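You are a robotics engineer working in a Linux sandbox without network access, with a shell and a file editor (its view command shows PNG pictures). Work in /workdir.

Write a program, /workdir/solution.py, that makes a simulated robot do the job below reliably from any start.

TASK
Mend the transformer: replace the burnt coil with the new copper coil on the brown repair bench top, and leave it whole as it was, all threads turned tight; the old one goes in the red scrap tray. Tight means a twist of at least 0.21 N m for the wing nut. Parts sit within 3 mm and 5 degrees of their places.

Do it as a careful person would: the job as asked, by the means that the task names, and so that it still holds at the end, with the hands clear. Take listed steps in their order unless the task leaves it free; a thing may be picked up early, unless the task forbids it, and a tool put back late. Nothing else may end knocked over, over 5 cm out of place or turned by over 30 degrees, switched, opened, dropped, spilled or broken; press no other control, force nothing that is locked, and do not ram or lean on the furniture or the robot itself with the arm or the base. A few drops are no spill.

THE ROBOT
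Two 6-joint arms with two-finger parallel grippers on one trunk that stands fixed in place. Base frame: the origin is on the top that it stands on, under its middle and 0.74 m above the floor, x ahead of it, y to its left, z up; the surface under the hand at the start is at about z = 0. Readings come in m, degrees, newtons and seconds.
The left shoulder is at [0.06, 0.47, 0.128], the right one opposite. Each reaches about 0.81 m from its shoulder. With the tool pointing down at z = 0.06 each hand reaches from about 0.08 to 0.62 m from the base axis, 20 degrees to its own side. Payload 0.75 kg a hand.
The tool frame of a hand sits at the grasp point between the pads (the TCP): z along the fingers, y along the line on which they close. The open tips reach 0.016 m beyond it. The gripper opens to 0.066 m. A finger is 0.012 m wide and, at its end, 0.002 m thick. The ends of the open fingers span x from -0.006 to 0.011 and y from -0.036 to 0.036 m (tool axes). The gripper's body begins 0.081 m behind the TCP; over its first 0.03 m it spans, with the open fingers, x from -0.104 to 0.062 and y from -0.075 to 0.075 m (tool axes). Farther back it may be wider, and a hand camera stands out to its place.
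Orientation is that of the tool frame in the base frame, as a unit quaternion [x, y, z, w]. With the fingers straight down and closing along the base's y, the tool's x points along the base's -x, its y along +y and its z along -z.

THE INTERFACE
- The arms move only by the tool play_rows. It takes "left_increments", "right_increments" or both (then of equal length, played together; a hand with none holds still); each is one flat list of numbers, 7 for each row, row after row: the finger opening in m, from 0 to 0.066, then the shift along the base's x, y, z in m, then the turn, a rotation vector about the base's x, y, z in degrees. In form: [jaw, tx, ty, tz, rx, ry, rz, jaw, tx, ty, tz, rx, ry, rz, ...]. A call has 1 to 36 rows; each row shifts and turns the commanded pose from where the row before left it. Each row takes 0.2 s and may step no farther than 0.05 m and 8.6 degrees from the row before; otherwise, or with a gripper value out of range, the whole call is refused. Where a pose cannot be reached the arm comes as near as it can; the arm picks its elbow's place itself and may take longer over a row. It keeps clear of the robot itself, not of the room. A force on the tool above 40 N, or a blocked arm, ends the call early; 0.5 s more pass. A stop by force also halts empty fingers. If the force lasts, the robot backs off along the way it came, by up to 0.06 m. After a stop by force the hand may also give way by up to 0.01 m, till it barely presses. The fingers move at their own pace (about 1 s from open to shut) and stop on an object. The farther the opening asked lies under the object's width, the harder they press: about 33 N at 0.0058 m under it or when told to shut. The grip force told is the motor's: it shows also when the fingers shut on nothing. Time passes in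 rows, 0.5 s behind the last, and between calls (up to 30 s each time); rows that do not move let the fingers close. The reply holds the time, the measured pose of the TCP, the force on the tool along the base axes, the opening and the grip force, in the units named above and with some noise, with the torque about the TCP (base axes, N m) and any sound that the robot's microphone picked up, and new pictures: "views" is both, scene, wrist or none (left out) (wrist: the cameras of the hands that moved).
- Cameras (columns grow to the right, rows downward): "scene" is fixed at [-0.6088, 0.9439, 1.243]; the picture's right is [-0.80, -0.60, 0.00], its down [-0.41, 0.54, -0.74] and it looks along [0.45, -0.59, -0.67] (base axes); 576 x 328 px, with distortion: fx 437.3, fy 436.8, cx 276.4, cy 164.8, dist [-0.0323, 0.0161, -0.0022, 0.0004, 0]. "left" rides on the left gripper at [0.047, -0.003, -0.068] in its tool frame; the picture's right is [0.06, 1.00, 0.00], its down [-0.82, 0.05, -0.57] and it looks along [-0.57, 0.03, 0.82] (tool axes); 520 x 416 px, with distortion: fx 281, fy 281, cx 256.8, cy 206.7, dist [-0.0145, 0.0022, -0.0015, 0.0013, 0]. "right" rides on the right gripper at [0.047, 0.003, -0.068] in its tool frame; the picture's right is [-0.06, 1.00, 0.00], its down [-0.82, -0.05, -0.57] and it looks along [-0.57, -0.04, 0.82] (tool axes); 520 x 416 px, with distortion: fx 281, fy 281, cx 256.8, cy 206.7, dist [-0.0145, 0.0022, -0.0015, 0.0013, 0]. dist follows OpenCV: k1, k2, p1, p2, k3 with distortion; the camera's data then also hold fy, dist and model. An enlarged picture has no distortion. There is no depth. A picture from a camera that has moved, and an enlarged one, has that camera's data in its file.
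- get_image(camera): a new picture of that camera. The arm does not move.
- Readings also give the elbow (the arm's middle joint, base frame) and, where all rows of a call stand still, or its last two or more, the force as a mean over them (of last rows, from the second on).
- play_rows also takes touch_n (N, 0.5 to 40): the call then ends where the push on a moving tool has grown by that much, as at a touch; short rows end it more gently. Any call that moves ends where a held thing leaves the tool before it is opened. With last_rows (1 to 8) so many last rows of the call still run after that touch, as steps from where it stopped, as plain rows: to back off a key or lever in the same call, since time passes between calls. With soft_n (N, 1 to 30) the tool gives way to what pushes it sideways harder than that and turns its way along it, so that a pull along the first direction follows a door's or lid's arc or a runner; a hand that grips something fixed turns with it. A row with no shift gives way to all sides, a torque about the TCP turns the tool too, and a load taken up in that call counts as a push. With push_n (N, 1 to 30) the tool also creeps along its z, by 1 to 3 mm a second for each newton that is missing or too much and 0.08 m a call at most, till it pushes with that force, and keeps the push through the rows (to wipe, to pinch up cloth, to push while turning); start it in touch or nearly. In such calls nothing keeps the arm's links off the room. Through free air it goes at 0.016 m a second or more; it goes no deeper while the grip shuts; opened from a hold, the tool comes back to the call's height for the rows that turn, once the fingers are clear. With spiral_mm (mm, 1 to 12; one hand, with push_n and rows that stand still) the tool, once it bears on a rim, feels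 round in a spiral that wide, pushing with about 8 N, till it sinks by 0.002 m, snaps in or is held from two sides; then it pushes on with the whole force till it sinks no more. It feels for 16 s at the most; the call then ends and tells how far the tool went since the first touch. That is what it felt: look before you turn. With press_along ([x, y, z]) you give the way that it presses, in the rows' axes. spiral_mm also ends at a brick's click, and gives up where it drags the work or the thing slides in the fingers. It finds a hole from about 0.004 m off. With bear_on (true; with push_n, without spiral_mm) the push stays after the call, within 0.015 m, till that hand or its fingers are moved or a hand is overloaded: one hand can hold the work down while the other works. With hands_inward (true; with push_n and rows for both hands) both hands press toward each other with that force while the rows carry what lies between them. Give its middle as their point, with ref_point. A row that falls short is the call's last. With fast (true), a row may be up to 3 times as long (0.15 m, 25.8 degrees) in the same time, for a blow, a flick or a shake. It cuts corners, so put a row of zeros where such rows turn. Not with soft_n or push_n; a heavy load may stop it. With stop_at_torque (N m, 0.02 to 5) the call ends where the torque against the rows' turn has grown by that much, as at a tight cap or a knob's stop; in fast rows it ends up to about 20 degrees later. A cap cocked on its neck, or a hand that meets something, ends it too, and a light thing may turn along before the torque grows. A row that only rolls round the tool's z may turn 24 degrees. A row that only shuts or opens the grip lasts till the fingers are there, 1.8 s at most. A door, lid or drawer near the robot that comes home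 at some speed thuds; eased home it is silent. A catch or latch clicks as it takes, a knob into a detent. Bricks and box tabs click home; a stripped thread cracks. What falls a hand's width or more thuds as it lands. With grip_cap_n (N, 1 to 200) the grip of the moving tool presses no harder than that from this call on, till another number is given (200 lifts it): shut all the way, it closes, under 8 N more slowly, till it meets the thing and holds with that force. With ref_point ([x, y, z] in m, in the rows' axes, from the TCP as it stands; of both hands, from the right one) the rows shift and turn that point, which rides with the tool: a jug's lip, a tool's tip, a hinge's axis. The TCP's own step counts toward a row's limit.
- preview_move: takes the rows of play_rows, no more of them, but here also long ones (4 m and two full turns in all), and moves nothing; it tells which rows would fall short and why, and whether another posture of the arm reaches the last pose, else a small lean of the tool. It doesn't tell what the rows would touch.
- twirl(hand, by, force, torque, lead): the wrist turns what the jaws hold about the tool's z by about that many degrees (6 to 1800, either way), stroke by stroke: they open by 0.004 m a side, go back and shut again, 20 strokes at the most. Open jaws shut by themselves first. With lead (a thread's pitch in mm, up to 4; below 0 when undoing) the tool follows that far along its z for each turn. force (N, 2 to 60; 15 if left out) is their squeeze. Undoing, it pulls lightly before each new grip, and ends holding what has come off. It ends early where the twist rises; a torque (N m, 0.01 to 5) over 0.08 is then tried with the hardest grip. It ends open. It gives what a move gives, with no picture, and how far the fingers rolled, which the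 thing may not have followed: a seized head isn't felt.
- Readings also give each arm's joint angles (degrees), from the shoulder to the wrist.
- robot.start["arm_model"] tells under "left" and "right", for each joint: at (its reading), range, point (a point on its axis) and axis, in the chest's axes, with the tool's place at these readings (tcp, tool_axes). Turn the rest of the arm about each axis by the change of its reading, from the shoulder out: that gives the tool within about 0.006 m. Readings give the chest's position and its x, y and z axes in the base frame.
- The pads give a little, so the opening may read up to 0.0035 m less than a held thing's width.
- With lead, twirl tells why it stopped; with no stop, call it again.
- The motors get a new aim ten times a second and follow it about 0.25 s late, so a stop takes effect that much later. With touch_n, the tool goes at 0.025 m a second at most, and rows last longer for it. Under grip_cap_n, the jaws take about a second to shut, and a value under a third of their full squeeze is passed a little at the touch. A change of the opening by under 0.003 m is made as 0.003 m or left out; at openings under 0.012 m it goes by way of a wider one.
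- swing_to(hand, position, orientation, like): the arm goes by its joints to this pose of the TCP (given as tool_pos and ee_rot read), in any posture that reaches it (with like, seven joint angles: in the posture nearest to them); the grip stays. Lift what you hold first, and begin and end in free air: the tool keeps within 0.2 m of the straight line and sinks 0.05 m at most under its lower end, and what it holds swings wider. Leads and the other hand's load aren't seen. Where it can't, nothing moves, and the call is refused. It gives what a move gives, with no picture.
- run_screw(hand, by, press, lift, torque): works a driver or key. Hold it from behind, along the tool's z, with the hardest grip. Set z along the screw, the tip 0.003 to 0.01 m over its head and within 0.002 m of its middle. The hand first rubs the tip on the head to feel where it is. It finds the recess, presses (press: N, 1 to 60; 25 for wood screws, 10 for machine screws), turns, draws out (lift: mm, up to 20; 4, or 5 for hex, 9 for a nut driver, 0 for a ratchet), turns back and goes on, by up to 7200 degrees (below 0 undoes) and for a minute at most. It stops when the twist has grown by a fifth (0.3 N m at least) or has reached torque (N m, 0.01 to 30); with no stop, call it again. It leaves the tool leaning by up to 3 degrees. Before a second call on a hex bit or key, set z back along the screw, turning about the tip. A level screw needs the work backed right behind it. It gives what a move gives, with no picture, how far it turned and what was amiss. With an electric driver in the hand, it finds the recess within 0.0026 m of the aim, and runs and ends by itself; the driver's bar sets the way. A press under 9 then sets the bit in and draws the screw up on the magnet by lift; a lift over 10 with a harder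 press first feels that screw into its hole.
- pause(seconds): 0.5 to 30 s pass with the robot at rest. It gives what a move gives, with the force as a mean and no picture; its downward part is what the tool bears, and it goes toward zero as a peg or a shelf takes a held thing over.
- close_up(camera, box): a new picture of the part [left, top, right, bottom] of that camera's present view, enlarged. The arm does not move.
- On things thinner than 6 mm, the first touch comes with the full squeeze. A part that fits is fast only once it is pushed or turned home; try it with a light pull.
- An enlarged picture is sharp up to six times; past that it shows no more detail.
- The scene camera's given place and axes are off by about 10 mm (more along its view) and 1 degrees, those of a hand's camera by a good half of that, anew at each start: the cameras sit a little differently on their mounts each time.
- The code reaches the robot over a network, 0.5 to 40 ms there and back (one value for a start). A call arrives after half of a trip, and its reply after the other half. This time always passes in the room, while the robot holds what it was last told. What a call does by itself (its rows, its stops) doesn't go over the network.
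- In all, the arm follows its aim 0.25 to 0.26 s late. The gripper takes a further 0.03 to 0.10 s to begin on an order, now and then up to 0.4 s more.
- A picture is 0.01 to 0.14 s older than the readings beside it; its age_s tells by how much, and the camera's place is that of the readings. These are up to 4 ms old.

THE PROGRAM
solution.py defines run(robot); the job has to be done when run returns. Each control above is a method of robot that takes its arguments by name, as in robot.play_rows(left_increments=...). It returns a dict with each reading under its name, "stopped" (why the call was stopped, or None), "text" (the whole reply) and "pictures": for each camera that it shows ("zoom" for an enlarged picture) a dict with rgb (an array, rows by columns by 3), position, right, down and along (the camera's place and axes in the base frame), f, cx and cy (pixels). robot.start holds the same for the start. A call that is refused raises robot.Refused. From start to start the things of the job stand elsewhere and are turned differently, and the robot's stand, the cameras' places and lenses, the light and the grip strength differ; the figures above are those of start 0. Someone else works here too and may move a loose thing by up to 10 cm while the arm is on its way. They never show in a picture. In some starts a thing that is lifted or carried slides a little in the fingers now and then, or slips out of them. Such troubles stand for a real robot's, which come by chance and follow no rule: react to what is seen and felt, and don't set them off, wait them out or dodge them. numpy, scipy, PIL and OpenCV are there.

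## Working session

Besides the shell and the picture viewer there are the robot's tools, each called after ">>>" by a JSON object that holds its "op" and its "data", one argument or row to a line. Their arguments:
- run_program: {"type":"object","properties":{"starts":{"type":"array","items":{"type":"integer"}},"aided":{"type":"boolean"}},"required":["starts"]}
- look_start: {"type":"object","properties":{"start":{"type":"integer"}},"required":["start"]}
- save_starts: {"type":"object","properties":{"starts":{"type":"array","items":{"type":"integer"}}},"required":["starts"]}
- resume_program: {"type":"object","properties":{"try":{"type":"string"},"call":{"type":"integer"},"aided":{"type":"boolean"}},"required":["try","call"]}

Start 0 reads:
clock: 0.0
left_tool_pos: [0.3256, 0.1398, 0.2694]
left_ee_rot: [0.0, 1.0, 0.004, -0.003]
left_wrist_force: [-0.3, 0.3, 0.0]
left_torque: [-0.03, 0.02, 0.01]
left_grip_width: 0.066
left_gripper_force: 0.0
left_joint angles: [51.2, 14.7, 0.0, 62.6, 0.0, 103.4, 51.1]
left_elbow: [0.1439, 0.3659, 0.4029]
right_tool_pos: [0.3127, -0.1664, 0.2698]
right_ee_rot: [-0.001, 1.0, -0.005, -0.003]
right_wrist_force: [-0.3, 0.3, 0.0]
right_torque: [0.02, 0.0, -0.01]
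right_grip_width: 0.066
right_gripper_force: 0.2
right_joint angles: [50.2, 8.3, 0.0, 71.5, 0.0, 100.9, 50.2]
right_elbow: [0.1258, -0.3911, 0.416]
chest position: [-0.0, -0.0001, 0.1281]
chest axes: [[1.0, 0.0004, 0.0], [-0.0004, 1.0, 0.0], [0.0, 0.0, 1.0]]
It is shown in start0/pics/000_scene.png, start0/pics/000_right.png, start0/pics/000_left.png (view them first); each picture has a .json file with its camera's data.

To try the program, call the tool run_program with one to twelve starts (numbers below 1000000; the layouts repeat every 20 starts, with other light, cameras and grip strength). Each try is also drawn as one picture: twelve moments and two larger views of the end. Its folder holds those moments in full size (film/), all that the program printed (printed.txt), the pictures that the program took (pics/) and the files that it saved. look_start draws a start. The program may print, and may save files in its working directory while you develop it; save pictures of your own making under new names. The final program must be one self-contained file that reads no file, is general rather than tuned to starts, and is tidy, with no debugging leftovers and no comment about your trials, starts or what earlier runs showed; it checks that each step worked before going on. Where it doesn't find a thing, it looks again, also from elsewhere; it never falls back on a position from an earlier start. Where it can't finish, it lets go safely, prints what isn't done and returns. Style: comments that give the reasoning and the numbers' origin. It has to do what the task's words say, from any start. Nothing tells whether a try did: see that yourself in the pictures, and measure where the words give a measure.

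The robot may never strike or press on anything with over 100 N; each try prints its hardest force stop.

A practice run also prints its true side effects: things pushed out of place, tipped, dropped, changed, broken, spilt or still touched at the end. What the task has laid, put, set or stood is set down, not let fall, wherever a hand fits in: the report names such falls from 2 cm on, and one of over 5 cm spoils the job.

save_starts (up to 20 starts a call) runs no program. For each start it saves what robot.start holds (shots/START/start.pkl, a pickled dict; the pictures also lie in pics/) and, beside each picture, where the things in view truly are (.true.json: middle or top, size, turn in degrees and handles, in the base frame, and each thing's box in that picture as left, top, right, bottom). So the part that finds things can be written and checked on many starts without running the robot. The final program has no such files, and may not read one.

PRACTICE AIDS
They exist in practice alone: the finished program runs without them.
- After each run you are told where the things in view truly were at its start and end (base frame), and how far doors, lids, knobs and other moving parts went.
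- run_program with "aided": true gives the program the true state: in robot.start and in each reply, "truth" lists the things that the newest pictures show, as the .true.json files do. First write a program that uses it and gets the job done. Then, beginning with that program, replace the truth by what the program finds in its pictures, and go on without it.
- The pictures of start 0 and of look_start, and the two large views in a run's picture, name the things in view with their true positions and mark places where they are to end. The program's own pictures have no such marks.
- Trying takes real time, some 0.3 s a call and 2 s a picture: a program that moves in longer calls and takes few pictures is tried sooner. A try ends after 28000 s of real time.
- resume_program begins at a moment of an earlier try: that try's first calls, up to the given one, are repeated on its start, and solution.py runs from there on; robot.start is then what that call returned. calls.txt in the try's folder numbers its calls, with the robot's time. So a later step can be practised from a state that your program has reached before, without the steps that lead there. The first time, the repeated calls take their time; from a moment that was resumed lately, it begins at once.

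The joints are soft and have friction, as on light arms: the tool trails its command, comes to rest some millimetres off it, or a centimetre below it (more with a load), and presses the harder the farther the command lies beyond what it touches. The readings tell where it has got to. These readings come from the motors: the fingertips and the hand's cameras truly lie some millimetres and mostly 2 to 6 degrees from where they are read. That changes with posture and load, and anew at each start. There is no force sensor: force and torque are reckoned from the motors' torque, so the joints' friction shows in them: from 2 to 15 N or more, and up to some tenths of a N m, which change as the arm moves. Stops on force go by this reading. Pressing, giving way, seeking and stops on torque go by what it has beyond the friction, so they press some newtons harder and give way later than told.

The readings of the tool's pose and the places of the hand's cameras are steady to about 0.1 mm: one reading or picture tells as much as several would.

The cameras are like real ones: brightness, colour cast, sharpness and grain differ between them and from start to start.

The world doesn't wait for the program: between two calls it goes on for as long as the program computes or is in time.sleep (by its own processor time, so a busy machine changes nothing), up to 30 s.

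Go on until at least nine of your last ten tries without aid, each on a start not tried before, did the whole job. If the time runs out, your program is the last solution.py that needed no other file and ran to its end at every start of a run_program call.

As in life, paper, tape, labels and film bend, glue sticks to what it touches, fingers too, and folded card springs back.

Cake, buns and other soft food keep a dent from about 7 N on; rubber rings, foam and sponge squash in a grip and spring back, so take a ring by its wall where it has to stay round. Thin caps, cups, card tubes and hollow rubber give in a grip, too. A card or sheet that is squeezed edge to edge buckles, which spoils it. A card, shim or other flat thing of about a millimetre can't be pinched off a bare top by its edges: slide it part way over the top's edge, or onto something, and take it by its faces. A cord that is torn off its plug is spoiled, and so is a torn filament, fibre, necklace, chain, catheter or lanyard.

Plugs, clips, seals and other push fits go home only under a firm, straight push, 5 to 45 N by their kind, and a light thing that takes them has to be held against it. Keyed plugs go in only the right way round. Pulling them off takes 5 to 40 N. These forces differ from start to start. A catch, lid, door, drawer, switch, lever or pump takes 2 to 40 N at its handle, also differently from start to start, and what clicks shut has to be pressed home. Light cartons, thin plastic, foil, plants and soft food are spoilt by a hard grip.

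```bash
cd /workdir; ls -laR . | head -50; cat start0/pics/*.json; nproc; free -g; python3 -c "import cv2, numpy, scipy; print(cv2.__version__, numpy.__version__, scipy.__version__)"
```

```text
.:
total 16
drwxr-xr-x  4 agent agent 4096 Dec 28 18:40 .
drwxr-xr-x 22 root  root  4096 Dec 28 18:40 ..
drwxr-xr-x  2 agent agent 4096 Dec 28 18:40 pics
drwxr-xr-x  3 agent agent 4096 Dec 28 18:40 start0

./pics:
total 8
drwxr-xr-x 2 agent agent 4096 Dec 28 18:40 .
drwxr-xr-x 4 agent agent 4096 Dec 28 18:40 ..

./start0:
total 12
drwxr-xr-x 3 agent agent 4096 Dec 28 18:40 .
drwxr-xr-x 4 agent agent 4096 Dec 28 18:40 ..
drwxr-xr-x 2 agent agent 4096 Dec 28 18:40 pics

./start0/pics:
total 832
drwxr-xr-x 2 agent agent   4096 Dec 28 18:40 .
drwxr-xr-x 3 agent agent   4096 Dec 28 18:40 ..
-rw-r--r-- 1 agent agent    275 Jan  1  1970 000_left.json
-rw-r--r-- 1 agent agent 274825 Jan  1  1970 000_left.png
-rw-r--r-- 1 agent agent    278 Jan  1  1970 000_right.json
-rw-r--r-- 1 agent agent 293385 Jan  1  1970 000_right.png
-rw-r--r-- 1 agent agent    278 Jan  1  1970 000_scene.json
-rw-r--r-- 1 agent agent 254066 Jan  1  1970 000_scene.png
{"position": [0.2795, 0.1371, 0.338], "right": [-0.059, 0.9982, 0.0097], "down": [0.8216, 0.0431, 0.5685], "along": [0.5671, 0.0416, -0.8226], "f": 281.0, "cx": 256.8, "cy": 206.7, "fy": 281.0, "dist": [-0.0145, 0.0022, -0.0015, 0.0013, 0], "model": "radial", "age_s": 0.128}{"position": [0.2662, -0.163, 0.3394], "right": [0.0589, 0.9982, -0.0097], "down": [0.8215, -0.043, 0.5685], "along": [0.5671, -0.0415, -0.8225], "f": 281.0, "cx": 256.8, "cy": 206.7, "fy": 281.0, "dist": [-0.0145, 0.0022, -0.0015, 0.0013, 0], "model": "radial", "age_s": 0.136}{"position": [-0.6088, 0.9439, 1.243], "right": [-0.7968, -0.6042, 0.0], "down": [-0.4067, 0.5363, -0.7396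], "along": [0.4469, -0.5893, -0.6731], "f": 437.3, "cx": 276.4, "cy": 164.8, "fy": 436.8, "dist": [-0.0323, 0.0161, -0.0022, 0.0004, 0], "model": "radial", "age_s": 0.129}2
               total        used        free      shared  buff/cache   available
Mem:               3           0           3           0           0           3
Swap:              0           0           0
4.12.0 2.3.5 1.16.1
```

View /workdir/start0/pics/000_scene.png

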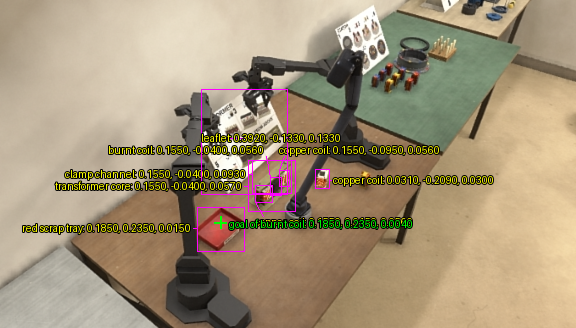

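View /workdir/start0/pics/000_right.png

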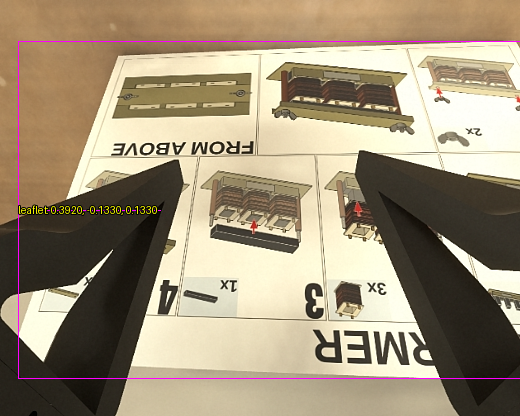

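View /workdir/start0/pics/000_left.png

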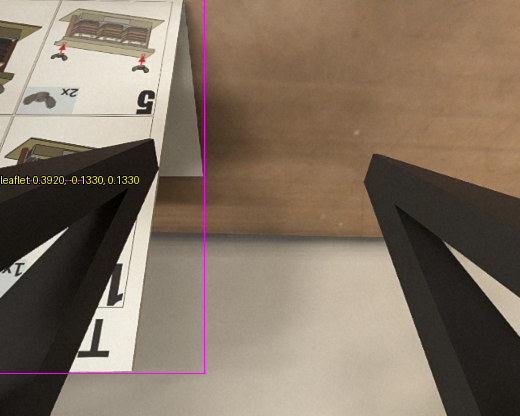

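>>> {"op": "save_starts", "data": {
  "starts": [0,1,2,3,4,5,6,7,8,9,10,11,12,13,14,15,16,17,18,19]
}}

```text
shots/0: start.pkl, pics/000_scene.true.json, pics/000_right.true.json, pics/000_left.true.json
shots/1: start.pkl, pics/000_scene.true.json, pics/000_right.true.json, pics/000_left.true.json
shots/2: start.pkl, pics/000_scene.true.json, pics/000_right.true.json, pics/000_left.true.json
shots/3: start.pkl, pics/000_scene.true.json, pics/000_right.true.json, pics/000_left.true.json
shots/4: start.pkl, pics/000_scene.true.json, pics/000_right.true.json, pics/000_left.true.json
shots/5: start.pkl, pics/000_scene.true.json, pics/000_right.true.json, pics/000_left.true.json
shots/6: start.pkl, pics/000_scene.true.json, pics/000_right.true.json, pics/000_left.true.json
shots/7: start.pkl, pics/000_scene.true.json, pics/000_right.true.json, pics/000_left.true.json
shots/8: start.pkl, pics/000_scene.true.json, pics/000_right.true.json, pics/000_left.true.json
shots/9: start.pkl, pics/000_scene.true.json, pics/000_right.true.json, pics/000_left.true.json
shots/10: start.pkl, pics/000_scene.true.json, pics/000_right.true.json, pics/000_left.true.json
shots/11: start.pkl, pics/000_scene.true.json, pics/000_right.true.json, pics/000_left.true.json
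shots/12: start.pkl, pics/000_scene.true.json, pics/000_right.true.json, pics/000_left.true.json
shots/13: start.pkl, pics/000_scene.true.json, pics/000_right.true.json, pics/000_left.true.json
shots/14: start.pkl, pics/000_scene.true.json, pics/000_right.true.json, pics/000_left.true.json
shots/15: start.pkl, pics/000_scene.true.json, pics/000_right.true.json, pics/000_left.true.json
shots/16: start.pkl, pics/000_scene.true.json, pics/000_right.true.json, pics/000_left.true.json
shots/17: start.pkl, pics/000_scene.true.json, pics/000_right.true.json, pics/000_left.true.json
shots/18: start.pkl, pics/000_scene.true.json, pics/000_right.true.json, pics/000_left.true.json
shots/19: start.pkl, pics/000_scene.true.json, pics/000_right.true.json, pics/000_left.true.json
```

>>> {"op": "look_start", "data": {
  "start": 1
}}

```text
clock: 0.0
left_tool_pos: [0.2833, 0.2134, 0.3136]
left_ee_rot: [-0.001, 1.0, 0.004, -0.003]
left_wrist_force: [-0.3, 0.1, 0.2]
left_torque: [0.0, 0.0, 0.01]
left_grip_width: 0.0659
left_gripper_force: 0.1
left_joint angles: [49.0, -1.0, 0.0, 74.7, 0.0, 106.9, 49.0]
left_elbow: [0.095, 0.4289, 0.4291]
right_tool_pos: [0.2831, -0.0633, 0.2685]
right_ee_rot: [-0.002, 1.0, -0.005, -0.003]
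right_wrist_force: [-0.7, 1.7, -0.4]
right_torque: [0.05, -0.05, -0.01]
right_grip_width: 0.0659
right_gripper_force: 0.1
right_joint angles: [61.2, 25.1, 0.0, 46.7, 0.1, 108.9, 61.1]
right_elbow: [0.1468, -0.3111, 0.3741]
chest position: [0.0001, 0.0001, 0.1278]
chest axes: [[1.0, 0.0004, 0.0], [-0.0004, 1.0, 0.0], [0.0, 0.0, 1.0]]
pictures: runs/002_start1/pics/000_scene.png, runs/002_start1/pics/000_right.png, runs/002_start1/pics/000_left.png
```

```bash
cd /workdir; ls shots/0 shots/0/pics; cat shots/0/pics/000_scene.true.json; echo; cat shots/1/pics/000_scene.true.json; echo; python3 -c "
import pickle
d=pickle.load(open('shots/0/start.pkl','rb'))
for k,v in d.items():
    if k!='pictures': print(k, v)
    else:
        for c,p in v.items(): print(c, {a:(b if a!='rgb' else b.shape) for a,b in p.items()})
"
```

```text
shots/0:
pics
start.pkl

shots/0/pics:
000_left.json
000_left.png
000_left.true.json
000_right.json
000_right.png
000_right.true.json
000_scene.json
000_scene.png
000_scene.true.json
{"time_s": 0.0, "things": [{"name": "copper coil", "centre": [0.155, 0.015, 0.056], "size": [0.046, 0.052, 0.059], "yaw": -90.0, "tilt": 0, "foot_top_z": [0.026, 0.085], "box": [255, 185, 272, 202]}, {"name": "copper coil", "centre": [0.031, -0.209, 0.03], "size": [0.046, 0.052, 0.059], "yaw": -157.0, "tilt": 0, "foot_top_z": [0.0, 0.059], "box": [315, 169, 329, 188]}, {"name": "copper coil", "centre": [0.155, -0.095, 0.056], "size": [0.046, 0.052, 0.059], "yaw": -90.0, "tilt": 0, "foot_top_z": [0.026, 0.085], "box": [279, 170, 289, 186]}, {"name": "clamp channel", "centre": [0.155, -0.04, 0.093], "size": [0.2, 0.035, 0.011], "yaw": -90.0, "tilt": 0, "foot_top_z": [0.088, 0.099], "box": [252, 160, 291, 193]}, {"name": "burnt coil", "centre": [0.155, -0.04, 0.056], "size":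 [0.046, 0.052, 0.059], "yaw": -90.0, "tilt": 0, "foot_top_z": [0.026, 0.085], "box": [270, 177, 281, 195]}, {"name": "red scrap tray", "top": [0.185, 0.235, 0.004], "size": [0.14, 0.11], "yaw": -90.0}, {"name": "leaflet", "centre": [0.392, -0.133, 0.133], "size": [0.42, 0.193, 0.265], "yaw": -88.0, "tilt": 0, "foot_top_z": [0.0, 0.265], "box": [201, 89, 287, 194]}, {"name": "red scrap tray", "centre": [0.185, 0.235, 0.015], "size": [0.15, 0.12, 0.03], "yaw": -90.0, "tilt": 0, "foot_top_z": [0.0, 0.03], "box": [197, 207, 244, 251]}, {"name": "transformer core", "centre": [0.155, -0.04, 0.057], "size": [0.2, 0.084, 0.114], "yaw": -90.0, "tilt": 0, "foot_top_z": [0.0, 0.114], "box": [248, 160, 295, 211]}]}
{"time_s": 0.0, "things": [{"name": "copper coil", "centre": [0.255, 0.065, 0.056], "size": [0.046, 0.052, 0.059], "yaw": -90.0, "tilt": 0, "foot_top_z": [0.026, 0.085], "box": [265, 195, 283, 213]}, {"name": "copper coil", "centre": [0.2, -0.216, 0.03], "size": [0.046, 0.052, 0.059], "yaw": -18.0, "tilt": 0, "foot_top_z": [0.0, 0.059], "box": [316, 168, 333, 188]}, {"name": "copper coil", "centre": [0.255, -0.045, 0.056], "size": [0.046, 0.052, 0.059], "yaw": -90.0, "tilt": 0, "foot_top_z": [0.026, 0.085], "box": [289, 181, 299, 198]}, {"name": "clamp channel", "centre": [0.255, 0.01, 0.093], "size": [0.2, 0.035, 0.011], "yaw": -90.0, "tilt": 0, "foot_top_z": [0.088, 0.099], "box": [263, 172, 301, 202]}, {"name": "wing nut", "centre": [0.255, 0.096, 0.107], "size": [0.033, 0.013, 0.017], "yaw": -90.0, "tilt": 0, "foot_top_z": [0.099, 0.116]}, {"name": "wing nut", "centre": [0.255, -0.076, 0.107], "size": [0.033, 0.013, 0.017], "yaw": -90.0, "tilt": 0, "foot_top_z": [0.099, 0.116]}, {"name": "burnt coil", "centre": [0.255, 0.01, 0.056], "size": [0.046, 0.052, 0.059], "yaw":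 -90.0, "tilt": 0, "foot_top_z": [0.026, 0.085], "box": [281, 188, 292, 206]}, {"name": "red scrap tray", "top": [0.285, 0.285, 0.004], "size": [0.14, 0.11], "yaw": -90.0}, {"name": "transformer core", "centre": [0.255, 0.01, 0.057], "size": [0.2, 0.084, 0.114], "yaw": -90.0, "tilt": 0, "foot_top_z": [0.0, 0.114], "box": [259, 171, 305, 222]}, {"name": "leaflet", "centre": [0.508, 0.052, 0.133], "size": [0.42, 0.193, 0.265], "yaw": -94.0, "tilt": 0, "foot_top_z": [0.0, 0.265], "box": [169, 119, 277, 223]}, {"name": "red scrap tray", "centre": [0.285, 0.285, 0.015], "size": [0.15, 0.12, 0.03], "yaw": -90.0, "tilt": 0, "foot_top_z": [0.0, 0.03], "box": [203, 218, 256, 260]}, {"name": "yellow wound tooth", "centre": [-0.015, -0.25, 0.034], "size": [0.039, 0.038, 0.068], "yaw": -84.0, "tilt": 0, "foot_top_z": [0.0, 0.068], "box": [371, 181, 382, 200]}]}
stopped None
text clock: 0.0
left_tool_pos: [0.3256, 0.1398, 0.2694]
left_ee_rot: [0.0, 1.0, 0.004, -0.003]
left_wrist_force: [-0.3, 0.3, 0.0]
left_torque: [-0.03, 0.02, 0.01]
left_grip_width: 0.066
left_gripper_force: 0.0
left_joint angles: [51.2, 14.7, 0.0, 62.6, 0.0, 103.4, 51.1]
left_elbow: [0.1439, 0.3659, 0.4029]
right_tool_pos: [0.3127, -0.1664, 0.2698]
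right_ee_rot: [-0.001, 1.0, -0.005, -0.003]
right_wrist_force: [-0.3, 0.3, 0.0]
right_torque: [0.02, 0.0, -0.01]
right_grip_width: 0.066
right_gripper_force: 0.2
right_joint angles: [50.2, 8.3, 0.0, 71.5, 0.0, 100.9, 50.2]
right_elbow: [0.1258, -0.3911, 0.416]
chest position: [-0.0, -0.0001, 0.1281]
chest axes: [[1.0, 0.0004, 0.0], [-0.0004, 1.0, 0.0], [0.0, 0.0, 1.0]]
clock 0.0
left_tool_pos [0.3256, 0.1398, 0.2694]
left_ee_rot [0.0, 1.0, 0.004, -0.003]
left_wrist_force [-0.3, 0.3, 0.0]
left_torque [-0.03, 0.02, 0.01]
left_grip_width 0.066
left_gripper_force 0.0
left_joint angles [51.2, 14.7, 0.0, 62.6, 0.0, 103.4, 51.1]
left_elbow [0.1439, 0.3659, 0.4029]
right_tool_pos [0.3127, -0.1664, 0.2698]
right_ee_rot [-0.001, 1.0, -0.005, -0.003]
right_wrist_force [-0.3, 0.3, 0.0]
right_torque [0.02, 0.0, -0.01]
right_grip_width 0.066
right_gripper_force 0.2
right_joint angles [50.2, 8.3, 0.0, 71.5, 0.0, 100.9, 50.2]
right_elbow [0.1258, -0.3911, 0.416]
chest position [-0.0, -0.0001, 0.1281]
chest axes [[1.0, 0.0004, 0.0], [-0.0004, 1.0, 0.0], [0.0, 0.0, 1.0]]
scene {'position': array([-0.6088,  0.9439,  1.243 ]), 'right': array([-0.7968, -0.6042,  0.    ]), 'down': array([-0.4067,  0.5363, -0.7396]), 'along': array([ 0.4469, -0.5893, -0.6731]), 'f': 437.3, 'cx': 276.4, 'cy': 164.8, 'fy': 436.8, 'dist': array([-0.0323,  0.0161, -0.0022,  0.0004,  0.    ]), 'model': 'radial', 'age_s': 0.129, 'rgb': (328, 576, 3)}
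right {'position': array([ 0.2662, -0.163 ,  0.3394]), 'right': array([ 0.0589,  0.9982, -0.0097]), 'down': array([ 0.8215, -0.043 ,  0.5685]), 'along': array([ 0.5671, -0.0415, -0.8225]), 'f': 281.0, 'cx': 256.8, 'cy': 206.7, 'fy': 281.0, 'dist': array([-0.0145,  0.0022, -0.0015,  0.0013,  0.    ]), 'model': 'radial', 'age_s': 0.136, 'rgb': (416, 520, 3)}
left {'position': array([0.2795, 0.1371, 0.338 ]), 'right': array([-0.059 ,  0.9982,  0.0097]), 'down': array([0.8216, 0.0431, 0.5685]), 'along': array([ 0.5671,  0.0416, -0.8226]), 'f': 281.0, 'cx': 256.8, 'cy': 206.7, 'fy': 281.0, 'dist': array([-0.0145,  0.0022, -0.0015,  0.0013,  0.    ]), 'model': 'radial', 'age_s': 0.128, 'rgb': (416, 520, 3)}
arm_model {'left': {'at': [51.2, 14.7, 0.01, 62.59, 0.04, 103.41, 51.12], 'range': [[-175.0, 175.0], [-104.0, 70.0], [0.0, 0.0], [2.0, 178.0], [-175.0, 175.0], [-105.0, 126.0], [-175.0, 175.0]], 'point': [[0.06, 0.47, -0.048], [0.06, 0.47, 0.0], [0.06, 0.47, 0.0], [0.1438, 0.3658, 0.2751], [0.2661, 0.2138, 0.3191], [0.3272, 0.1377, 0.3411], [0.3263, 0.1387, 0.2364]], 'axis': [[0.0, 0.0, -1.0], [0.7793, 0.6266, 0.0], [0.0, 0.0, 0.0], [0.7793, 0.6266, 0.0], [-0.6113, 0.7602, -0.22], [0.7794, 0.6265, -0.0007], [0.0082, -0.0091, 0.9999]], 'slides': [False, False, False, False, False, False, False], 'tcp': [0.3256, 0.1396, 0.1414], 'tool_axes': [[-1.0, 0.0007, 0.0075], [0.0007, 1.0, 0.0091], [-0.0074, 0.0091, -0.9999]]}, 'right': {'at': [50.24, 8.29, 0.0, 71.53, 0.03, 100.88, 50.15], 'range': [[-175.0, 175.0], [-104.0, 70.0], [0.0, 0.0], [2.0, 178.0], [-175.0, 175.0], [-105.0, 126.0], [-175.0, 175.0]], 'point': [[0.06, -0.47, -0.048], [0.06, -0.47, 0.0], [0.06, -0.47, 0.0], [0.1254, -0.3914, 0.2883], [0.2513, -0.2401, 0.3236], [0.3142, -0.1645, 0.3413], [0.3134, -0.1654, 0.2366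]], 'axis': [[0.0, 0.0, 1.0], [-0.7687, 0.6396, 0.0], [0.0, 0.0, 0.0], [-0.7687, 0.6396, 0.0], [0.6295, 0.7566, 0.1767], [-0.7687, 0.6396, 0.0004], [-0.0082, -0.0092, -0.9999]], 'slides': [False, False, False, False, False, False, False], 'tcp': [0.3127, -0.1663, 0.1416], 'tool_axes': [[-1.0, -0.0007, 0.0074], [-0.0008, 1.0, -0.0092], [-0.0074, -0.0092, -0.9999]]}}
```

View /workdir/runs/002_start1/pics/000_scene.png

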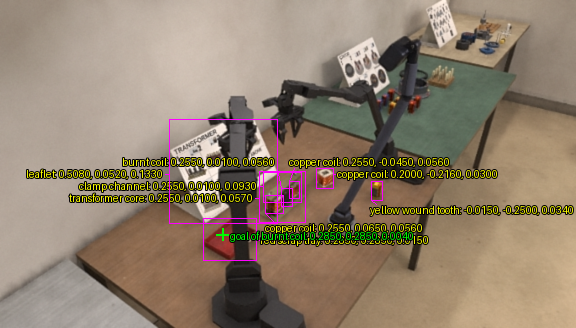

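```bash
cd /workdir; python3 -c "
import json,pickle
for s in range(20):
    th={}
    for c in ['scene','left','right']:
        d=json.load(open(f'shots/{s}/pics/000_{c}.true.json'))
        for t in d['things']:
            if 'centre' in t: th[(t['name'],tuple(t['centre']))]=t
    st=pickle.load(open(f'shots/{s}/start.pkl','rb'))
    print(s,'L',st['left_tool_pos'],'R',st['right_tool_pos'], 'cam', st['pictures']['scene']['position'], st['pictures']['scene']['f'], st['chest position'])
    for k in sorted(th):
        t=th[k]; print('   ',t['name'],t['centre'],t['size'],t['yaw'],t['tilt'])
"
```

```text
0 L [0.3256, 0.1398, 0.2694] R [0.3127, -0.1664, 0.2698] cam [-0.6088  0.9439  1.243 ] 437.3 [-0.0, -0.0001, 0.1281]
    burnt coil [0.155, -0.04, 0.056] [0.046, 0.052, 0.059] -90.0 0
    clamp channel [0.155, -0.04, 0.093] [0.2, 0.035, 0.011] -90.0 0
    copper coil [0.031, -0.209, 0.03] [0.046, 0.052, 0.059] -157.0 0
    copper coil [0.155, -0.095, 0.056] [0.046, 0.052, 0.059] -90.0 0
    copper coil [0.155, 0.015, 0.056] [0.046, 0.052, 0.059] -90.0 0
    leaflet [0.392, -0.133, 0.133] [0.42, 0.193, 0.265] -88.0 0
    red scrap tray [0.185, 0.235, 0.015] [0.15, 0.12, 0.03] -90.0 0
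    transformer core [0.155, -0.04, 0.057] [0.2, 0.084, 0.114] -90.0 0
1 L [0.2833, 0.2134, 0.3136] R [0.2831, -0.0633, 0.2685] cam [-0.5385  1.0987  1.0738] 437.3 [0.0001, 0.0001, 0.1278]
    burnt coil [0.255, 0.01, 0.056] [0.046, 0.052, 0.059] -90.0 0
    clamp channel [0.255, 0.01, 0.093] [0.2, 0.035, 0.011] -90.0 0
    copper coil [0.2, -0.216, 0.03] [0.046, 0.052, 0.059] -18.0 0
    copper coil [0.255, -0.045, 0.056] [0.046, 0.052, 0.059] -90.0 0
    copper coil [0.255, 0.065, 0.056] [0.046, 0.052, 0.059] -90.0 0
    leaflet [0.508, 0.052, 0.133] [0.42, 0.193, 0.265] -94.0 0
    red scrap tray [0.285, 0.285, 0.015] [0.15, 0.12, 0.03] -90.0 0
    transformer core [0.255, 0.01, 0.057] [0.2, 0.084, 0.114] -90.0 0
    wing nut [0.255, -0.076, 0.107] [0.033, 0.013, 0.017] -90.0 0
    wing nut [0.255, 0.096, 0.107] [0.033, 0.013, 0.017] -90.0 0
    yellow wound tooth [-0.015, -0.25, 0.034] [0.039, 0.038, 0.068] -84.0 0
2 L [0.3359, 0.1143, 0.2687] R [0.3365, -0.1113, 0.268] cam [-0.4084  0.463   0.6817] 407.5 [0.0002, 0.0001, 0.1278]
    burnt coil [0.155, -0.04, 0.056] [0.046, 0.052, 0.059] -90.0 0
    clamp channel [0.155, -0.04, 0.093] [0.2, 0.035, 0.011] -90.0 0
    copper coil [0.077, -0.316, 0.03] [0.046, 0.052, 0.059] -47.0 0
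    copper coil [0.155, -0.095, 0.056] [0.046, 0.052, 0.059] -90.0 0
    copper coil [0.155, 0.015, 0.056] [0.046, 0.052, 0.059] -90.0 0
    laminated bar [0.155, -0.04, 0.088] [0.16, 0.028, 0.016] -90.0 0
    leaflet [0.4, -0.2, 0.133] [0.42, 0.193, 0.265] -76.0 0
    red scrap tray [0.185, 0.235, 0.015] [0.15, 0.12, 0.03] -90.0 0
    transformer core [0.155, -0.04, 0.057] [0.2, 0.084, 0.114] -90.0 0
    wing nut [0.155, -0.126, 0.107] [0.033, 0.013, 0.017] -90.0 0
    wing nut [0.155, 0.046, 0.107] [0.033, 0.013, 0.017] -90.0 0
3 L [0.322, 0.1483, 0.2692] R [0.3205, -0.1513, 0.2694] cam [-0.3275 -0.3589  0.7179] 430.8 [-0.0, -0.0001, 0.128]
    burnt coil [0.155, -0.04, 0.056] [0.046, 0.052, 0.059] -90.0 0
    clamp channel [0.155, -0.04, 0.093] [0.2, 0.035, 0.011] -90.0 0
    copper coil [0.052, -0.159, 0.03] [0.046, 0.052, 0.059] -130.0 0
    copper coil [0.155, -0.095, 0.056] [0.046, 0.052, 0.059] -90.0 0
    copper coil [0.155, 0.015, 0.056] [0.046, 0.052, 0.059] -90.0 0
    laminated bar [0.155, -0.04, 0.088] [0.16, 0.028, 0.016] -90.0 0
    leaflet [0.406, -0.135, 0.133] [0.42, 0.193, 0.265] -106.0 0
    red scrap tray [0.185, 0.235, 0.015] [0.15, 0.12, 0.03] -90.0 0
    transformer core [0.155, -0.04, 0.057] [0.2, 0.084, 0.114] -90.0 0
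    wing nut [0.155, -0.126, 0.107] [0.033, 0.013, 0.017] -90.0 0
    wing nut [0.155, 0.046, 0.107] [0.033, 0.013, 0.017] -90.0 0
4 L [0.3966, 0.4697, 0.266] R [0.3242, -0.3703, 0.2703] cam [-0.2579  0.6807  0.7886] 437.3 [0.0, -0.0, 0.1282]
    burnt coil [0.105, -0.09, 0.056] [0.046, 0.052, 0.059] -90.0 0
    clamp channel [0.105, -0.09, 0.093] [0.2, 0.035, 0.011] -90.0 0
    copper coil [0.105, -0.145, 0.056] [0.046, 0.052, 0.059] -90.0 0
    copper coil [0.105, -0.035, 0.056] [0.046, 0.052, 0.059] -90.0 0
    copper coil [0.122, -0.266, 0.03] [0.046, 0.052, 0.059] 55.0 0
    leaflet [0.305, -0.274, 0.133] [0.42, 0.193, 0.265] -100.0 0
    transformer core [0.105, -0.09, 0.057] [0.2, 0.084, 0.114] -90.0 0
    wing nut [0.105, -0.176, 0.107] [0.033, 0.013, 0.017] -90.0 0
    wing nut [0.105, -0.004, 0.107] [0.033, 0.013, 0.017] -90.0 0
5 L [0.2721, 0.2272, 0.3335] R [0.2805, -0.0734, 0.2684] cam [-0.2555  0.4239  0.8215] 410.6 [0.0, -0.0, 0.1279]
    burnt coil [0.205, 0.01, 0.056] [0.046, 0.052, 0.059] -90.0 0
    clamp channel [0.205, 0.01, 0.093] [0.2, 0.035, 0.011] -90.0 0
    copper coil [0.205, -0.045, 0.056] [0.046, 0.052, 0.059] -90.0 0
    copper coil [0.205, 0.065, 0.056] [0.046, 0.052, 0.059] -90.0 0
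    copper coil [0.317, -0.06, 0.03] [0.046, 0.052, 0.059] -166.0 0
    laminated bar [0.205, 0.01, 0.088] [0.16, 0.028, 0.016] -90.0 0
    leaflet [0.482, -0.03, 0.133] [0.42, 0.193, 0.265] -83.0 0
    red scrap tray [0.235, 0.285, 0.015] [0.15, 0.12, 0.03] -90.0 0
    transformer core [0.205, 0.01, 0.057] [0.2, 0.084, 0.114] -90.0 0
    wing nut [0.205, -0.076, 0.107] [0.033, 0.013, 0.017] -90.0 0
    wing nut [0.205, 0.096, 0.107] [0.033, 0.013, 0.017] -90.0 0
6 L [0.3301, 0.2578, 0.2699] R [0.3002, -0.4702, 0.3263] cam [-0.0624  0.4422  0.9335] 358.9 [-0.0002, 0.0, 0.1281]
    burnt coil [0.155, 0.01, 0.056] [0.046, 0.052, 0.059] -90.0 0
    clamp channel [0.155, 0.01, 0.093] [0.2, 0.035, 0.011] -90.0 0
    copper coil [0.107, -0.167, 0.03] [0.046, 0.052, 0.059] 116.0 0
    copper coil [0.155, -0.045, 0.056] [0.046, 0.052, 0.059] -90.0 0
    copper coil [0.155, 0.065, 0.056] [0.046, 0.052, 0.059] -90.0 0
    leaflet [0.366, -0.168, 0.133] [0.42, 0.193, 0.265] -102.0 0
    red scrap tray [0.185, 0.285, 0.015] [0.15, 0.12, 0.03] -90.0 0
    transformer core [0.155, 0.01, 0.057] [0.2, 0.084, 0.114] -90.0 0
    wing nut [0.155, -0.076, 0.107] [0.033, 0.013, 0.017] -90.0 0
    wing nut [0.155, 0.096, 0.107] [0.033, 0.013, 0.017] -90.0 0
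7 L [0.3338, 0.1189, 0.2686] R [0.2707, -0.1034, 0.3041] cam [-0.3473 -0.4043  0.7138] 387.5 [-0.0, -0.0003, 0.128]
    burnt coil [0.205, -0.04, 0.056] [0.046, 0.052, 0.059] -90.0 0
    clamp channel [0.205, -0.04, 0.093] [0.2, 0.035, 0.011] -90.0 0
    copper coil [0.097, -0.31, 0.03] [0.046, 0.052, 0.059] 82.0 0
    copper coil [0.205, -0.095, 0.056] [0.046, 0.052, 0.059] -90.0 0
    copper coil [0.205, 0.015, 0.056] [0.046, 0.052, 0.059] -90.0 0
    laminated bar [0.205, -0.04, 0.088] [0.16, 0.028, 0.016] -90.0 0
    leaflet [0.436, -0.092, 0.133] [0.42, 0.193, 0.265] -101.0 0
    red scrap tray [0.235, 0.235, 0.015] [0.15, 0.12, 0.03] -90.0 0
    transformer core [0.205, -0.04, 0.057] [0.2, 0.084, 0.114] -90.0 0
    wing nut [0.205, -0.126, 0.107] [0.033, 0.013, 0.017] -90.0 0
    wing nut [0.205, 0.046, 0.107] [0.033, 0.013, 0.017] -90.0 0
8 L [0.2569, 0.1354, 0.3093] R [0.319, -0.1538, 0.2691] cam [-0.401  -0.6035  0.9685] 437.3 [-0.0001, -0.0, 0.128]
    burnt coil [0.155, -0.04, 0.056] [0.046, 0.052, 0.059] -90.0 0
    clamp channel [0.155, -0.04, 0.093] [0.2, 0.035, 0.011] -90.0 0
    copper coil [-0.042, -0.162, 0.03] [0.046, 0.052, 0.059] 56.0 0
    copper coil [0.155, -0.095, 0.056] [0.046, 0.052, 0.059] -90.0 0
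    copper coil [0.155, 0.015, 0.056] [0.046, 0.052, 0.059] -90.0 0
    leaflet [0.448, 0.033, 0.133] [0.42, 0.193, 0.265] -97.0 0
    red scrap tray [0.185, 0.235, 0.015] [0.15, 0.12, 0.03] -90.0 0
    transformer core [0.155, -0.04, 0.057] [0.2, 0.084, 0.114] -90.0 0
    wing nut [0.155, -0.126, 0.107] [0.033, 0.013, 0.017] -90.0 0
    wing nut [0.155, 0.046, 0.107] [0.033, 0.013, 0.017] -90.0 0
9 L [0.3965, 0.4697, 0.2674] R [0.3347, -0.4076, 0.2713] cam [-0.3793  0.665   0.7818] 437.3 [0.0, -0.0, 0.1281]
    burnt coil [0.105, -0.09, 0.056] [0.046, 0.052, 0.059] -90.0 0
    clamp channel [0.105, -0.09, 0.093] [0.2, 0.035, 0.011] -90.0 0
    copper coil [-0.174, -0.218, 0.03] [0.046, 0.052, 0.059] -142.0 0
    copper coil [0.105, -0.145, 0.056] [0.046, 0.052, 0.059] -90.0 0
    copper coil [0.105, -0.035, 0.056] [0.046, 0.052, 0.059] -90.0 0
    laminated bar [0.105, -0.09, 0.088] [0.16, 0.028, 0.016] -90.0 0
    leaflet [0.383, -0.009, 0.133] [0.42, 0.193, 0.265] -79.0 0
    wing nut [0.105, -0.176, 0.107] [0.033, 0.013, 0.017] -90.0 0
    wing nut [0.105, -0.004, 0.107] [0.033, 0.013, 0.017] -90.0 0
10 L [0.3267, 0.1384, 0.269] R [0.3273, -0.136, 0.2689] cam [-0.3215  0.6005  1.0848] 437.3 [-0.0, -0.0, 0.1281]
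    burnt coil [0.155, -0.04, 0.056] [0.046, 0.052, 0.059] -90.0 0
    clamp channel [0.155, -0.04, 0.093] [0.2, 0.035, 0.011] -90.0 0
    copper coil [0.048, -0.107, 0.03] [0.046, 0.052, 0.059] 100.0 0
    copper coil [0.155, -0.095, 0.056] [0.046, 0.052, 0.059] -90.0 0
    copper coil [0.155, 0.015, 0.056] [0.046, 0.052, 0.059] -90.0 0
    leaflet [0.336, -0.143, 0.133] [0.42, 0.193, 0.265] -94.0 0
    red scrap tray [0.185, 0.235, 0.015] [0.15, 0.12, 0.03] -90.0 0
    transformer core [0.155, -0.04, 0.057] [0.2, 0.084, 0.114] -90.0 0
    wing nut [0.155, -0.126, 0.107] [0.033, 0.013, 0.017] -90.0 0
    wing nut [0.155, 0.046, 0.107] [0.033, 0.013, 0.017] -90.0 0
11 L [0.3247, 0.1423, 0.2685] R [0.3194, -0.1539, 0.2691] cam [-0.4181 -0.6316  0.959 ] 437.3 [-0.0001, -0.0001, 0.1281]
    burnt coil [0.155, -0.04, 0.056] [0.046, 0.052, 0.059] -90.0 0
    clamp channel [0.155, -0.04, 0.093] [0.2, 0.035, 0.011] -90.0 0
    copper coil [-0.037, -0.133, 0.03] [0.046, 0.052, 0.059] 14.0 0
    copper coil [0.155, -0.095, 0.056] [0.046, 0.052, 0.059] -90.0 0
    copper coil [0.155, 0.015, 0.056] [0.046, 0.052, 0.059] -90.0 0
    laminated bar [0.155, -0.04, 0.088] [0.16, 0.028, 0.016] -90.0 0
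    leaflet [0.353, -0.127, 0.133] [0.42, 0.193, 0.265] -100.0 0
    red scrap tray [0.185, 0.235, 0.015] [0.15, 0.12, 0.03] -90.0 0
    transformer core [0.155, -0.04, 0.057] [0.2, 0.084, 0.114] -90.0 0
    wing nut [0.155, -0.126, 0.107] [0.033, 0.013, 0.017] -90.0 0
    wing nut [0.155, 0.046, 0.107] [0.033, 0.013, 0.017] -90.0 0
12 L [0.3608, 0.3799, 0.2704] R [0.3004, -0.4698, 0.3259] cam [-0.316  -0.6688  1.186 ] 437.3 [-0.0001, 0.0, 0.1281]
    burnt coil [0.255, 0.06, 0.056] [0.046, 0.052, 0.059] -90.0 0
    clamp channel [0.255, 0.06, 0.093] [0.2, 0.035, 0.011] -90.0 0
    copper coil [0.018, -0.11, 0.03] [0.046, 0.052, 0.059] 168.0 0
    copper coil [0.255, 0.005, 0.056] [0.046, 0.052, 0.059] -90.0 0
    copper coil [0.255, 0.115, 0.056] [0.046, 0.052, 0.059] -90.0 0
    leaflet [0.484, 0.09, 0.133] [0.42, 0.193, 0.265] -86.0 0
    red scrap tray [0.285, 0.335, 0.015] [0.15, 0.12, 0.03] -90.0 0
    transformer core [0.255, 0.06, 0.057] [0.2, 0.084, 0.114] -90.0 0
    wing nut [0.255, -0.026, 0.107] [0.033, 0.013, 0.017] -90.0 0
13 L [0.2709, 0.105, 0.3006] R [0.2686, -0.1103, 0.3062] cam [-0.2486  0.4828  0.7613] 375.4 [-0.0, -0.0001, 0.128]
    burnt coil [0.155, -0.04, 0.056] [0.046, 0.052, 0.059] -90.0 0
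    clamp channel [0.155, -0.04, 0.093] [0.2, 0.035, 0.011] -90.0 0
    copper coil [0.08, -0.201, 0.03] [0.046, 0.052, 0.059] -7.0 0
    copper coil [0.155, -0.095, 0.056] [0.046, 0.052, 0.059] -90.0 0
    copper coil [0.155, 0.015, 0.056] [0.046, 0.052, 0.059] -90.0 0
    leaflet [0.398, -0.097, 0.133] [0.42, 0.193, 0.265] -96.0 0
    red scrap tray [0.185, 0.235, 0.015] [0.15, 0.12, 0.03] -90.0 0
    transformer core [0.155, -0.04, 0.057] [0.2, 0.084, 0.114] -90.0 0
    wing nut [0.155, -0.126, 0.107] [0.033, 0.013, 0.017] -90.0 0
    wing nut [0.155, 0.046, 0.107] [0.033, 0.013, 0.017] -90.0 0
14 L [0.2685, 0.1096, 0.2901] R [0.3189, -0.1551, 0.269] cam [-0.2888 -0.7663  1.0478] 437.3 [-0.0001, 0.0, 0.128]
    burnt coil [0.255, -0.04, 0.056] [0.046, 0.052, 0.059] -90.0 0
    clamp channel [0.255, -0.04, 0.093] [0.2, 0.035, 0.011] -90.0 0
    copper coil [0.195, -0.374, 0.03] [0.046, 0.052, 0.059] -38.0 0
    copper coil [0.255, -0.095, 0.056] [0.046, 0.052, 0.059] -90.0 0
    copper coil [0.255, 0.015, 0.056] [0.046, 0.052, 0.059] -90.0 0
    leaflet [0.454, -0.175, 0.133] [0.42, 0.193, 0.265] -90.0 0
    red scrap tray [0.285, 0.235, 0.015] [0.15, 0.12, 0.03] -90.0 0
    transformer core [0.255, -0.04, 0.057] [0.2, 0.084, 0.114] -90.0 0
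    wing nut [0.255, -0.126, 0.107] [0.033, 0.013, 0.017] -90.0 0
    wing nut [0.255, 0.046, 0.107] [0.033, 0.013, 0.017] -90.0 0
    yellow wound tooth [-0.015, -0.3, 0.034] [0.039, 0.038, 0.068] -84.0 0
15 L [0.3233, 0.1449, 0.2691] R [0.3357, -0.1137, 0.2687] cam [-0.1831 -0.3764  0.8482] 407.2 [-0.0002, 0.0001, 0.1281]
    burnt coil [0.105, -0.04, 0.056] [0.046, 0.052, 0.059] -90.0 0
    clamp channel [0.105, -0.04, 0.093] [0.2, 0.035, 0.011] -90.0 0
    copper coil [0.103, -0.25, 0.03] [0.046, 0.052, 0.059] -10.0 0
    copper coil [0.105, -0.095, 0.056] [0.046, 0.052, 0.059] -90.0 0
    copper coil [0.105, 0.015, 0.056] [0.046, 0.052, 0.059] -90.0 0
    leaflet [0.357, -0.127, 0.133] [0.42, 0.193, 0.265] -92.0 0
    red scrap tray [0.135, 0.235, 0.015] [0.15, 0.12, 0.03] -90.0 0
    transformer core [0.105, -0.04, 0.057] [0.2, 0.084, 0.114] -90.0 0
    wing nut [0.105, -0.126, 0.107] [0.033, 0.013, 0.017] -90.0 0
    wing nut [0.105, 0.046, 0.107] [0.033, 0.013, 0.017] -90.0 0
16 L [0.3969, 0.4699, 0.2911] R [0.3051, -0.2863, 0.2948] cam [-0.3742 -0.368   0.8651] 359.7 [-0.0001, 0.0001, 0.128]
    burnt coil [0.105, -0.09, 0.056] [0.046, 0.052, 0.059] -90.0 0
    clamp channel [0.105, -0.09, 0.093] [0.2, 0.035, 0.011] -90.0 0
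    copper coil [0.004, -0.237, 0.03] [0.046, 0.052, 0.059] -86.0 0
    copper coil [0.105, -0.145, 0.056] [0.046, 0.052, 0.059] -90.0 0
    copper coil [0.105, -0.035, 0.056] [0.046, 0.052, 0.059] -90.0 0
    leaflet [0.307, -0.207, 0.133] [0.42, 0.193, 0.265] -95.0 0
    transformer core [0.105, -0.09, 0.057] [0.2, 0.084, 0.114] -90.0 0
    wing nut [0.105, -0.176, 0.107] [0.033, 0.013, 0.017] -90.0 0
    wing nut [0.105, -0.004, 0.107] [0.033, 0.013, 0.017] -90.0 0
17 L [0.3381, 0.1073, 0.268] R [0.2705, -0.1044, 0.2932] cam [-0.4024 -0.6471  0.9265] 437.3 [0.0001, -0.0001, 0.1279]
    burnt coil [0.205, -0.04, 0.056] [0.046, 0.052, 0.059] -90.0 0
    clamp channel [0.205, -0.04, 0.093] [0.2, 0.035, 0.011] -90.0 0
    copper coil [0.189, -0.233, 0.03] [0.046, 0.052, 0.059] -156.0 0
    copper coil [0.205, -0.095, 0.056] [0.046, 0.052, 0.059] -90.0 0
    copper coil [0.205, 0.015, 0.056] [0.046, 0.052, 0.059] -90.0 0
    laminated bar [0.205, -0.04, 0.088] [0.16, 0.028, 0.016] -90.0 0
    leaflet [0.466, 0.028, 0.133] [0.42, 0.193, 0.265] -99.0 0
    red scrap tray [0.235, 0.235, 0.015] [0.15, 0.12, 0.03] -90.0 0
    transformer core [0.205, -0.04, 0.057] [0.2, 0.084, 0.114] -90.0 0
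    wing nut [0.205, -0.126, 0.107] [0.033, 0.013, 0.017] -90.0 0
    wing nut [0.205, 0.046, 0.107] [0.033, 0.013, 0.017] -90.0 0
18 L [0.2875, 0.0428, 0.2677] R [0.3131, -0.278, 0.3037] cam [-0.5022 -0.617   0.9274] 437.3 [-0.0001, -0.0, 0.128]
    burnt coil [0.205, -0.09, 0.056] [0.046, 0.052, 0.059] -90.0 0
    clamp channel [0.205, -0.09, 0.093] [0.2, 0.035, 0.011] -90.0 0
    copper coil [-0.026, -0.24, 0.03] [0.046, 0.052, 0.059] 18.0 0
    copper coil [0.205, -0.145, 0.056] [0.046, 0.052, 0.059] -90.0 0
    copper coil [0.205, -0.035, 0.056] [0.046, 0.052, 0.059] -90.0 0
    laminated bar [0.205, -0.09, 0.088] [0.16, 0.028, 0.016] -90.0 0
    leaflet [0.468, -0.118, 0.133] [0.42, 0.193, 0.265] -96.0 0
    red scrap tray [0.235, 0.185, 0.015] [0.15, 0.12, 0.03] -90.0 0
    transformer core [0.205, -0.09, 0.057] [0.2, 0.084, 0.114] -90.0 0
    wing nut [0.205, -0.176, 0.107] [0.033, 0.013, 0.017] -90.0 0
    wing nut [0.205, -0.004, 0.107] [0.033, 0.013, 0.017] -90.0 0
19 L [0.3269, 0.1376, 0.2688] R [0.3142, -0.1633, 0.2692] cam [-0.4729 -0.7841  0.8455] 437.3 [-0.0001, -0.0002, 0.1279]
    burnt coil [0.105, -0.04, 0.056] [0.046, 0.052, 0.059] -90.0 0
    clamp channel [0.105, -0.04, 0.093] [0.2, 0.035, 0.011] -90.0 0
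    copper coil [0.04, -0.221, 0.03] [0.046, 0.052, 0.059] -54.0 0
    copper coil [0.105, -0.095, 0.056] [0.046, 0.052, 0.059] -90.0 0
    copper coil [0.105, 0.015, 0.056] [0.046, 0.052, 0.059] -90.0 0
    laminated bar [0.105, -0.04, 0.088] [0.16, 0.028, 0.016] -90.0 0
    leaflet [0.276, -0.168, 0.133] [0.42, 0.193, 0.265] -93.0 0
    red scrap tray [0.135, 0.235, 0.015] [0.15, 0.12, 0.03] -90.0 0
    transformer core [0.105, -0.04, 0.057] [0.2, 0.084, 0.114] -90.0 0
    wing nut [0.105, -0.126, 0.107] [0.033, 0.013, 0.017] -90.0 0
    wing nut [0.105, 0.046, 0.107] [0.033, 0.013, 0.017] -90.0 0
```

```bash
cd /workdir; python3 -c "
import pickle,cv2,numpy as np
ims=[pickle.load(open(f'shots/{s}/start.pkl','rb'))['pictures']['scene']['rgb'] for s in range(20)]
for k in range(2):
    rows=[np.hstack(ims[k*9+i*3:k*9+i*3+3]) for i in range(3)]
    cv2.imwrite(f'pics/m{k}.png',np.vstack(rows)[:,:,::-1])
"
```

```text
(no output)
```

View /workdir/pics/m0.png

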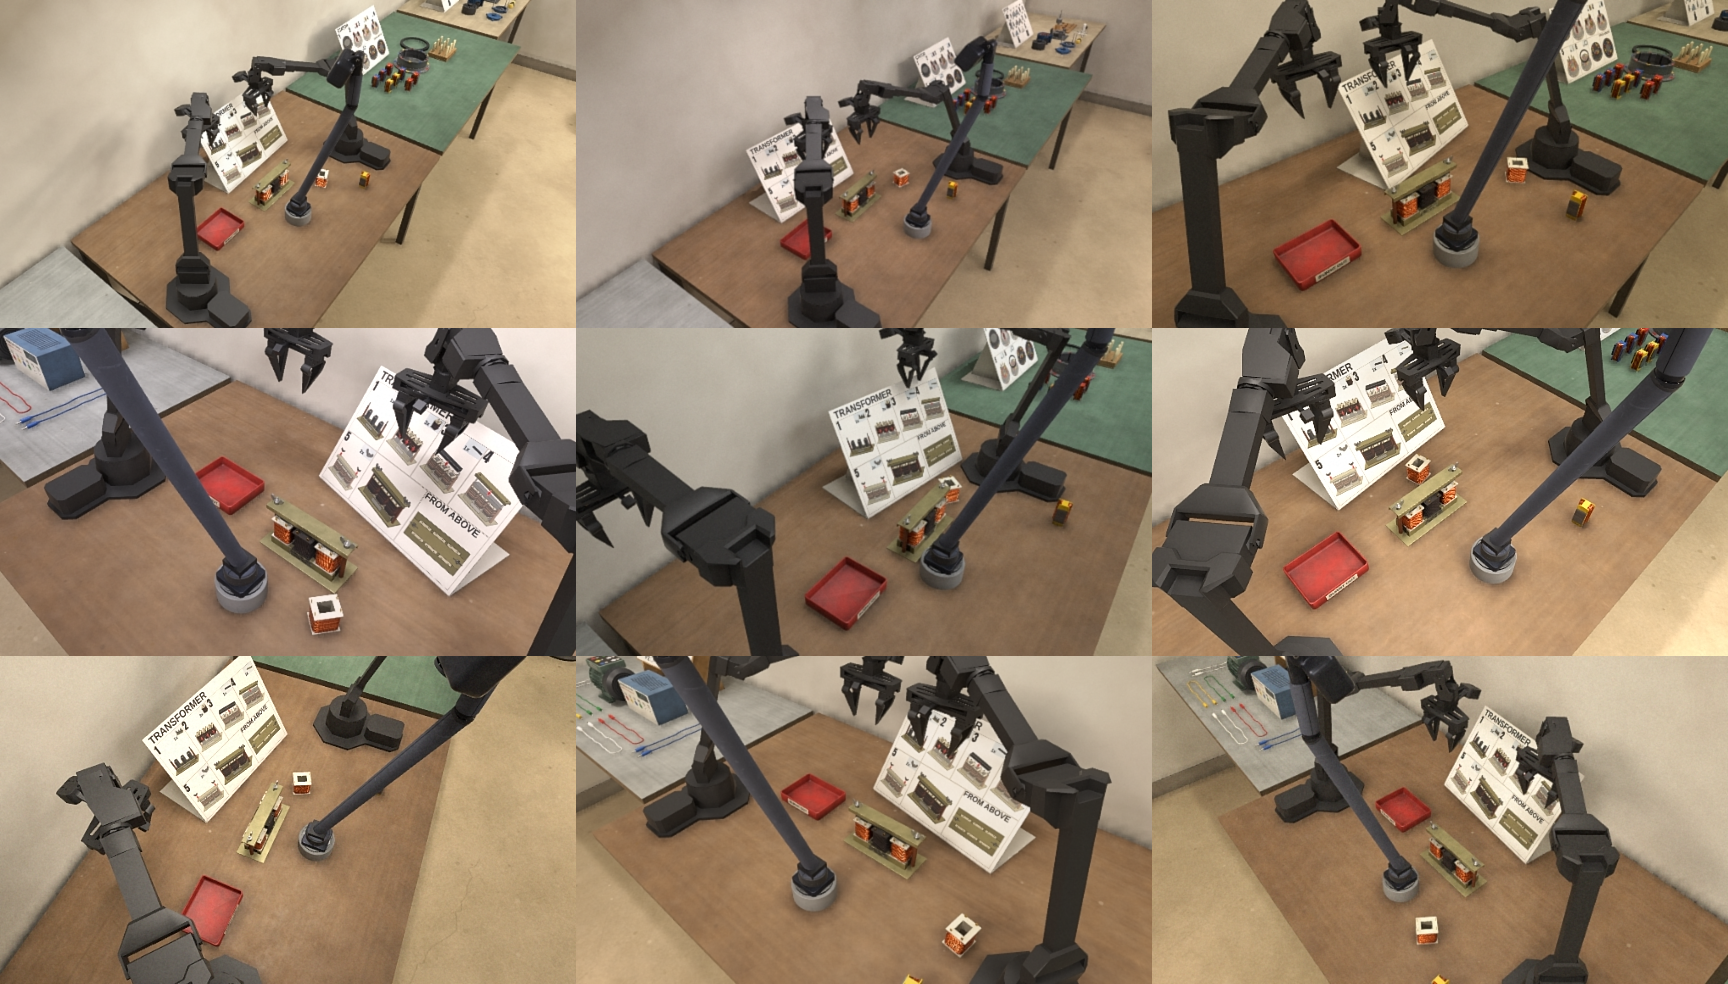

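```bash
cd /workdir; cat > solution.py <<'EOF'
import numpy as np, os, sys, pickle
from scipy.spatial.transform import Rotation as Rot
def run(robot):
    print(os.getcwd(), sys.path, os.listdir('.'))
    print([a for a in dir(robot) if not a.startswith('_')])
    s = robot.start
    print(s.keys())
    print(s.get('truth'))
    r = robot.close_up(camera='scene', box=[250,160,370,260])
    print(r['text']); print({k:v for k,v in r['pictures']['zoom'].items() if k!='rgb'}, r['pictures']['zoom']['rgb'].shape)
    r = robot.close_up(camera='scene', box=[290,260,360,320])
    r = robot.close_up(camera='scene', box=[310,30,570,270])
    def rows(hand, d, rv=(0,0,0), jaw=0.066):
        d=np.array(d,float); rv=np.array(rv,float)
        n=int(max(1,np.ceil(np.linalg.norm(d)/0.04),np.ceil(np.linalg.norm(rv)/8)))
        row=[jaw,*(d/n),*(rv/n)]
        r=robot.play_rows(**{hand+'_increments':[float(x) for x in row]*n}, views='wrist')
        print(r['text']); print(r.get('truth'))
        return r
    rows('right',[-0.2,0.0,0.0])
    rows('right',[0.0,0.1,-0.08])
    r = robot.close_up(camera='right', box=[130,50,390,258])
    print(r['text']); print({k:v for k,v in r['pictures']['zoom'].items() if k!='rgb'}, r['pictures']['zoom']['rgb'].shape)
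EOF
```

```text
(no output)
```

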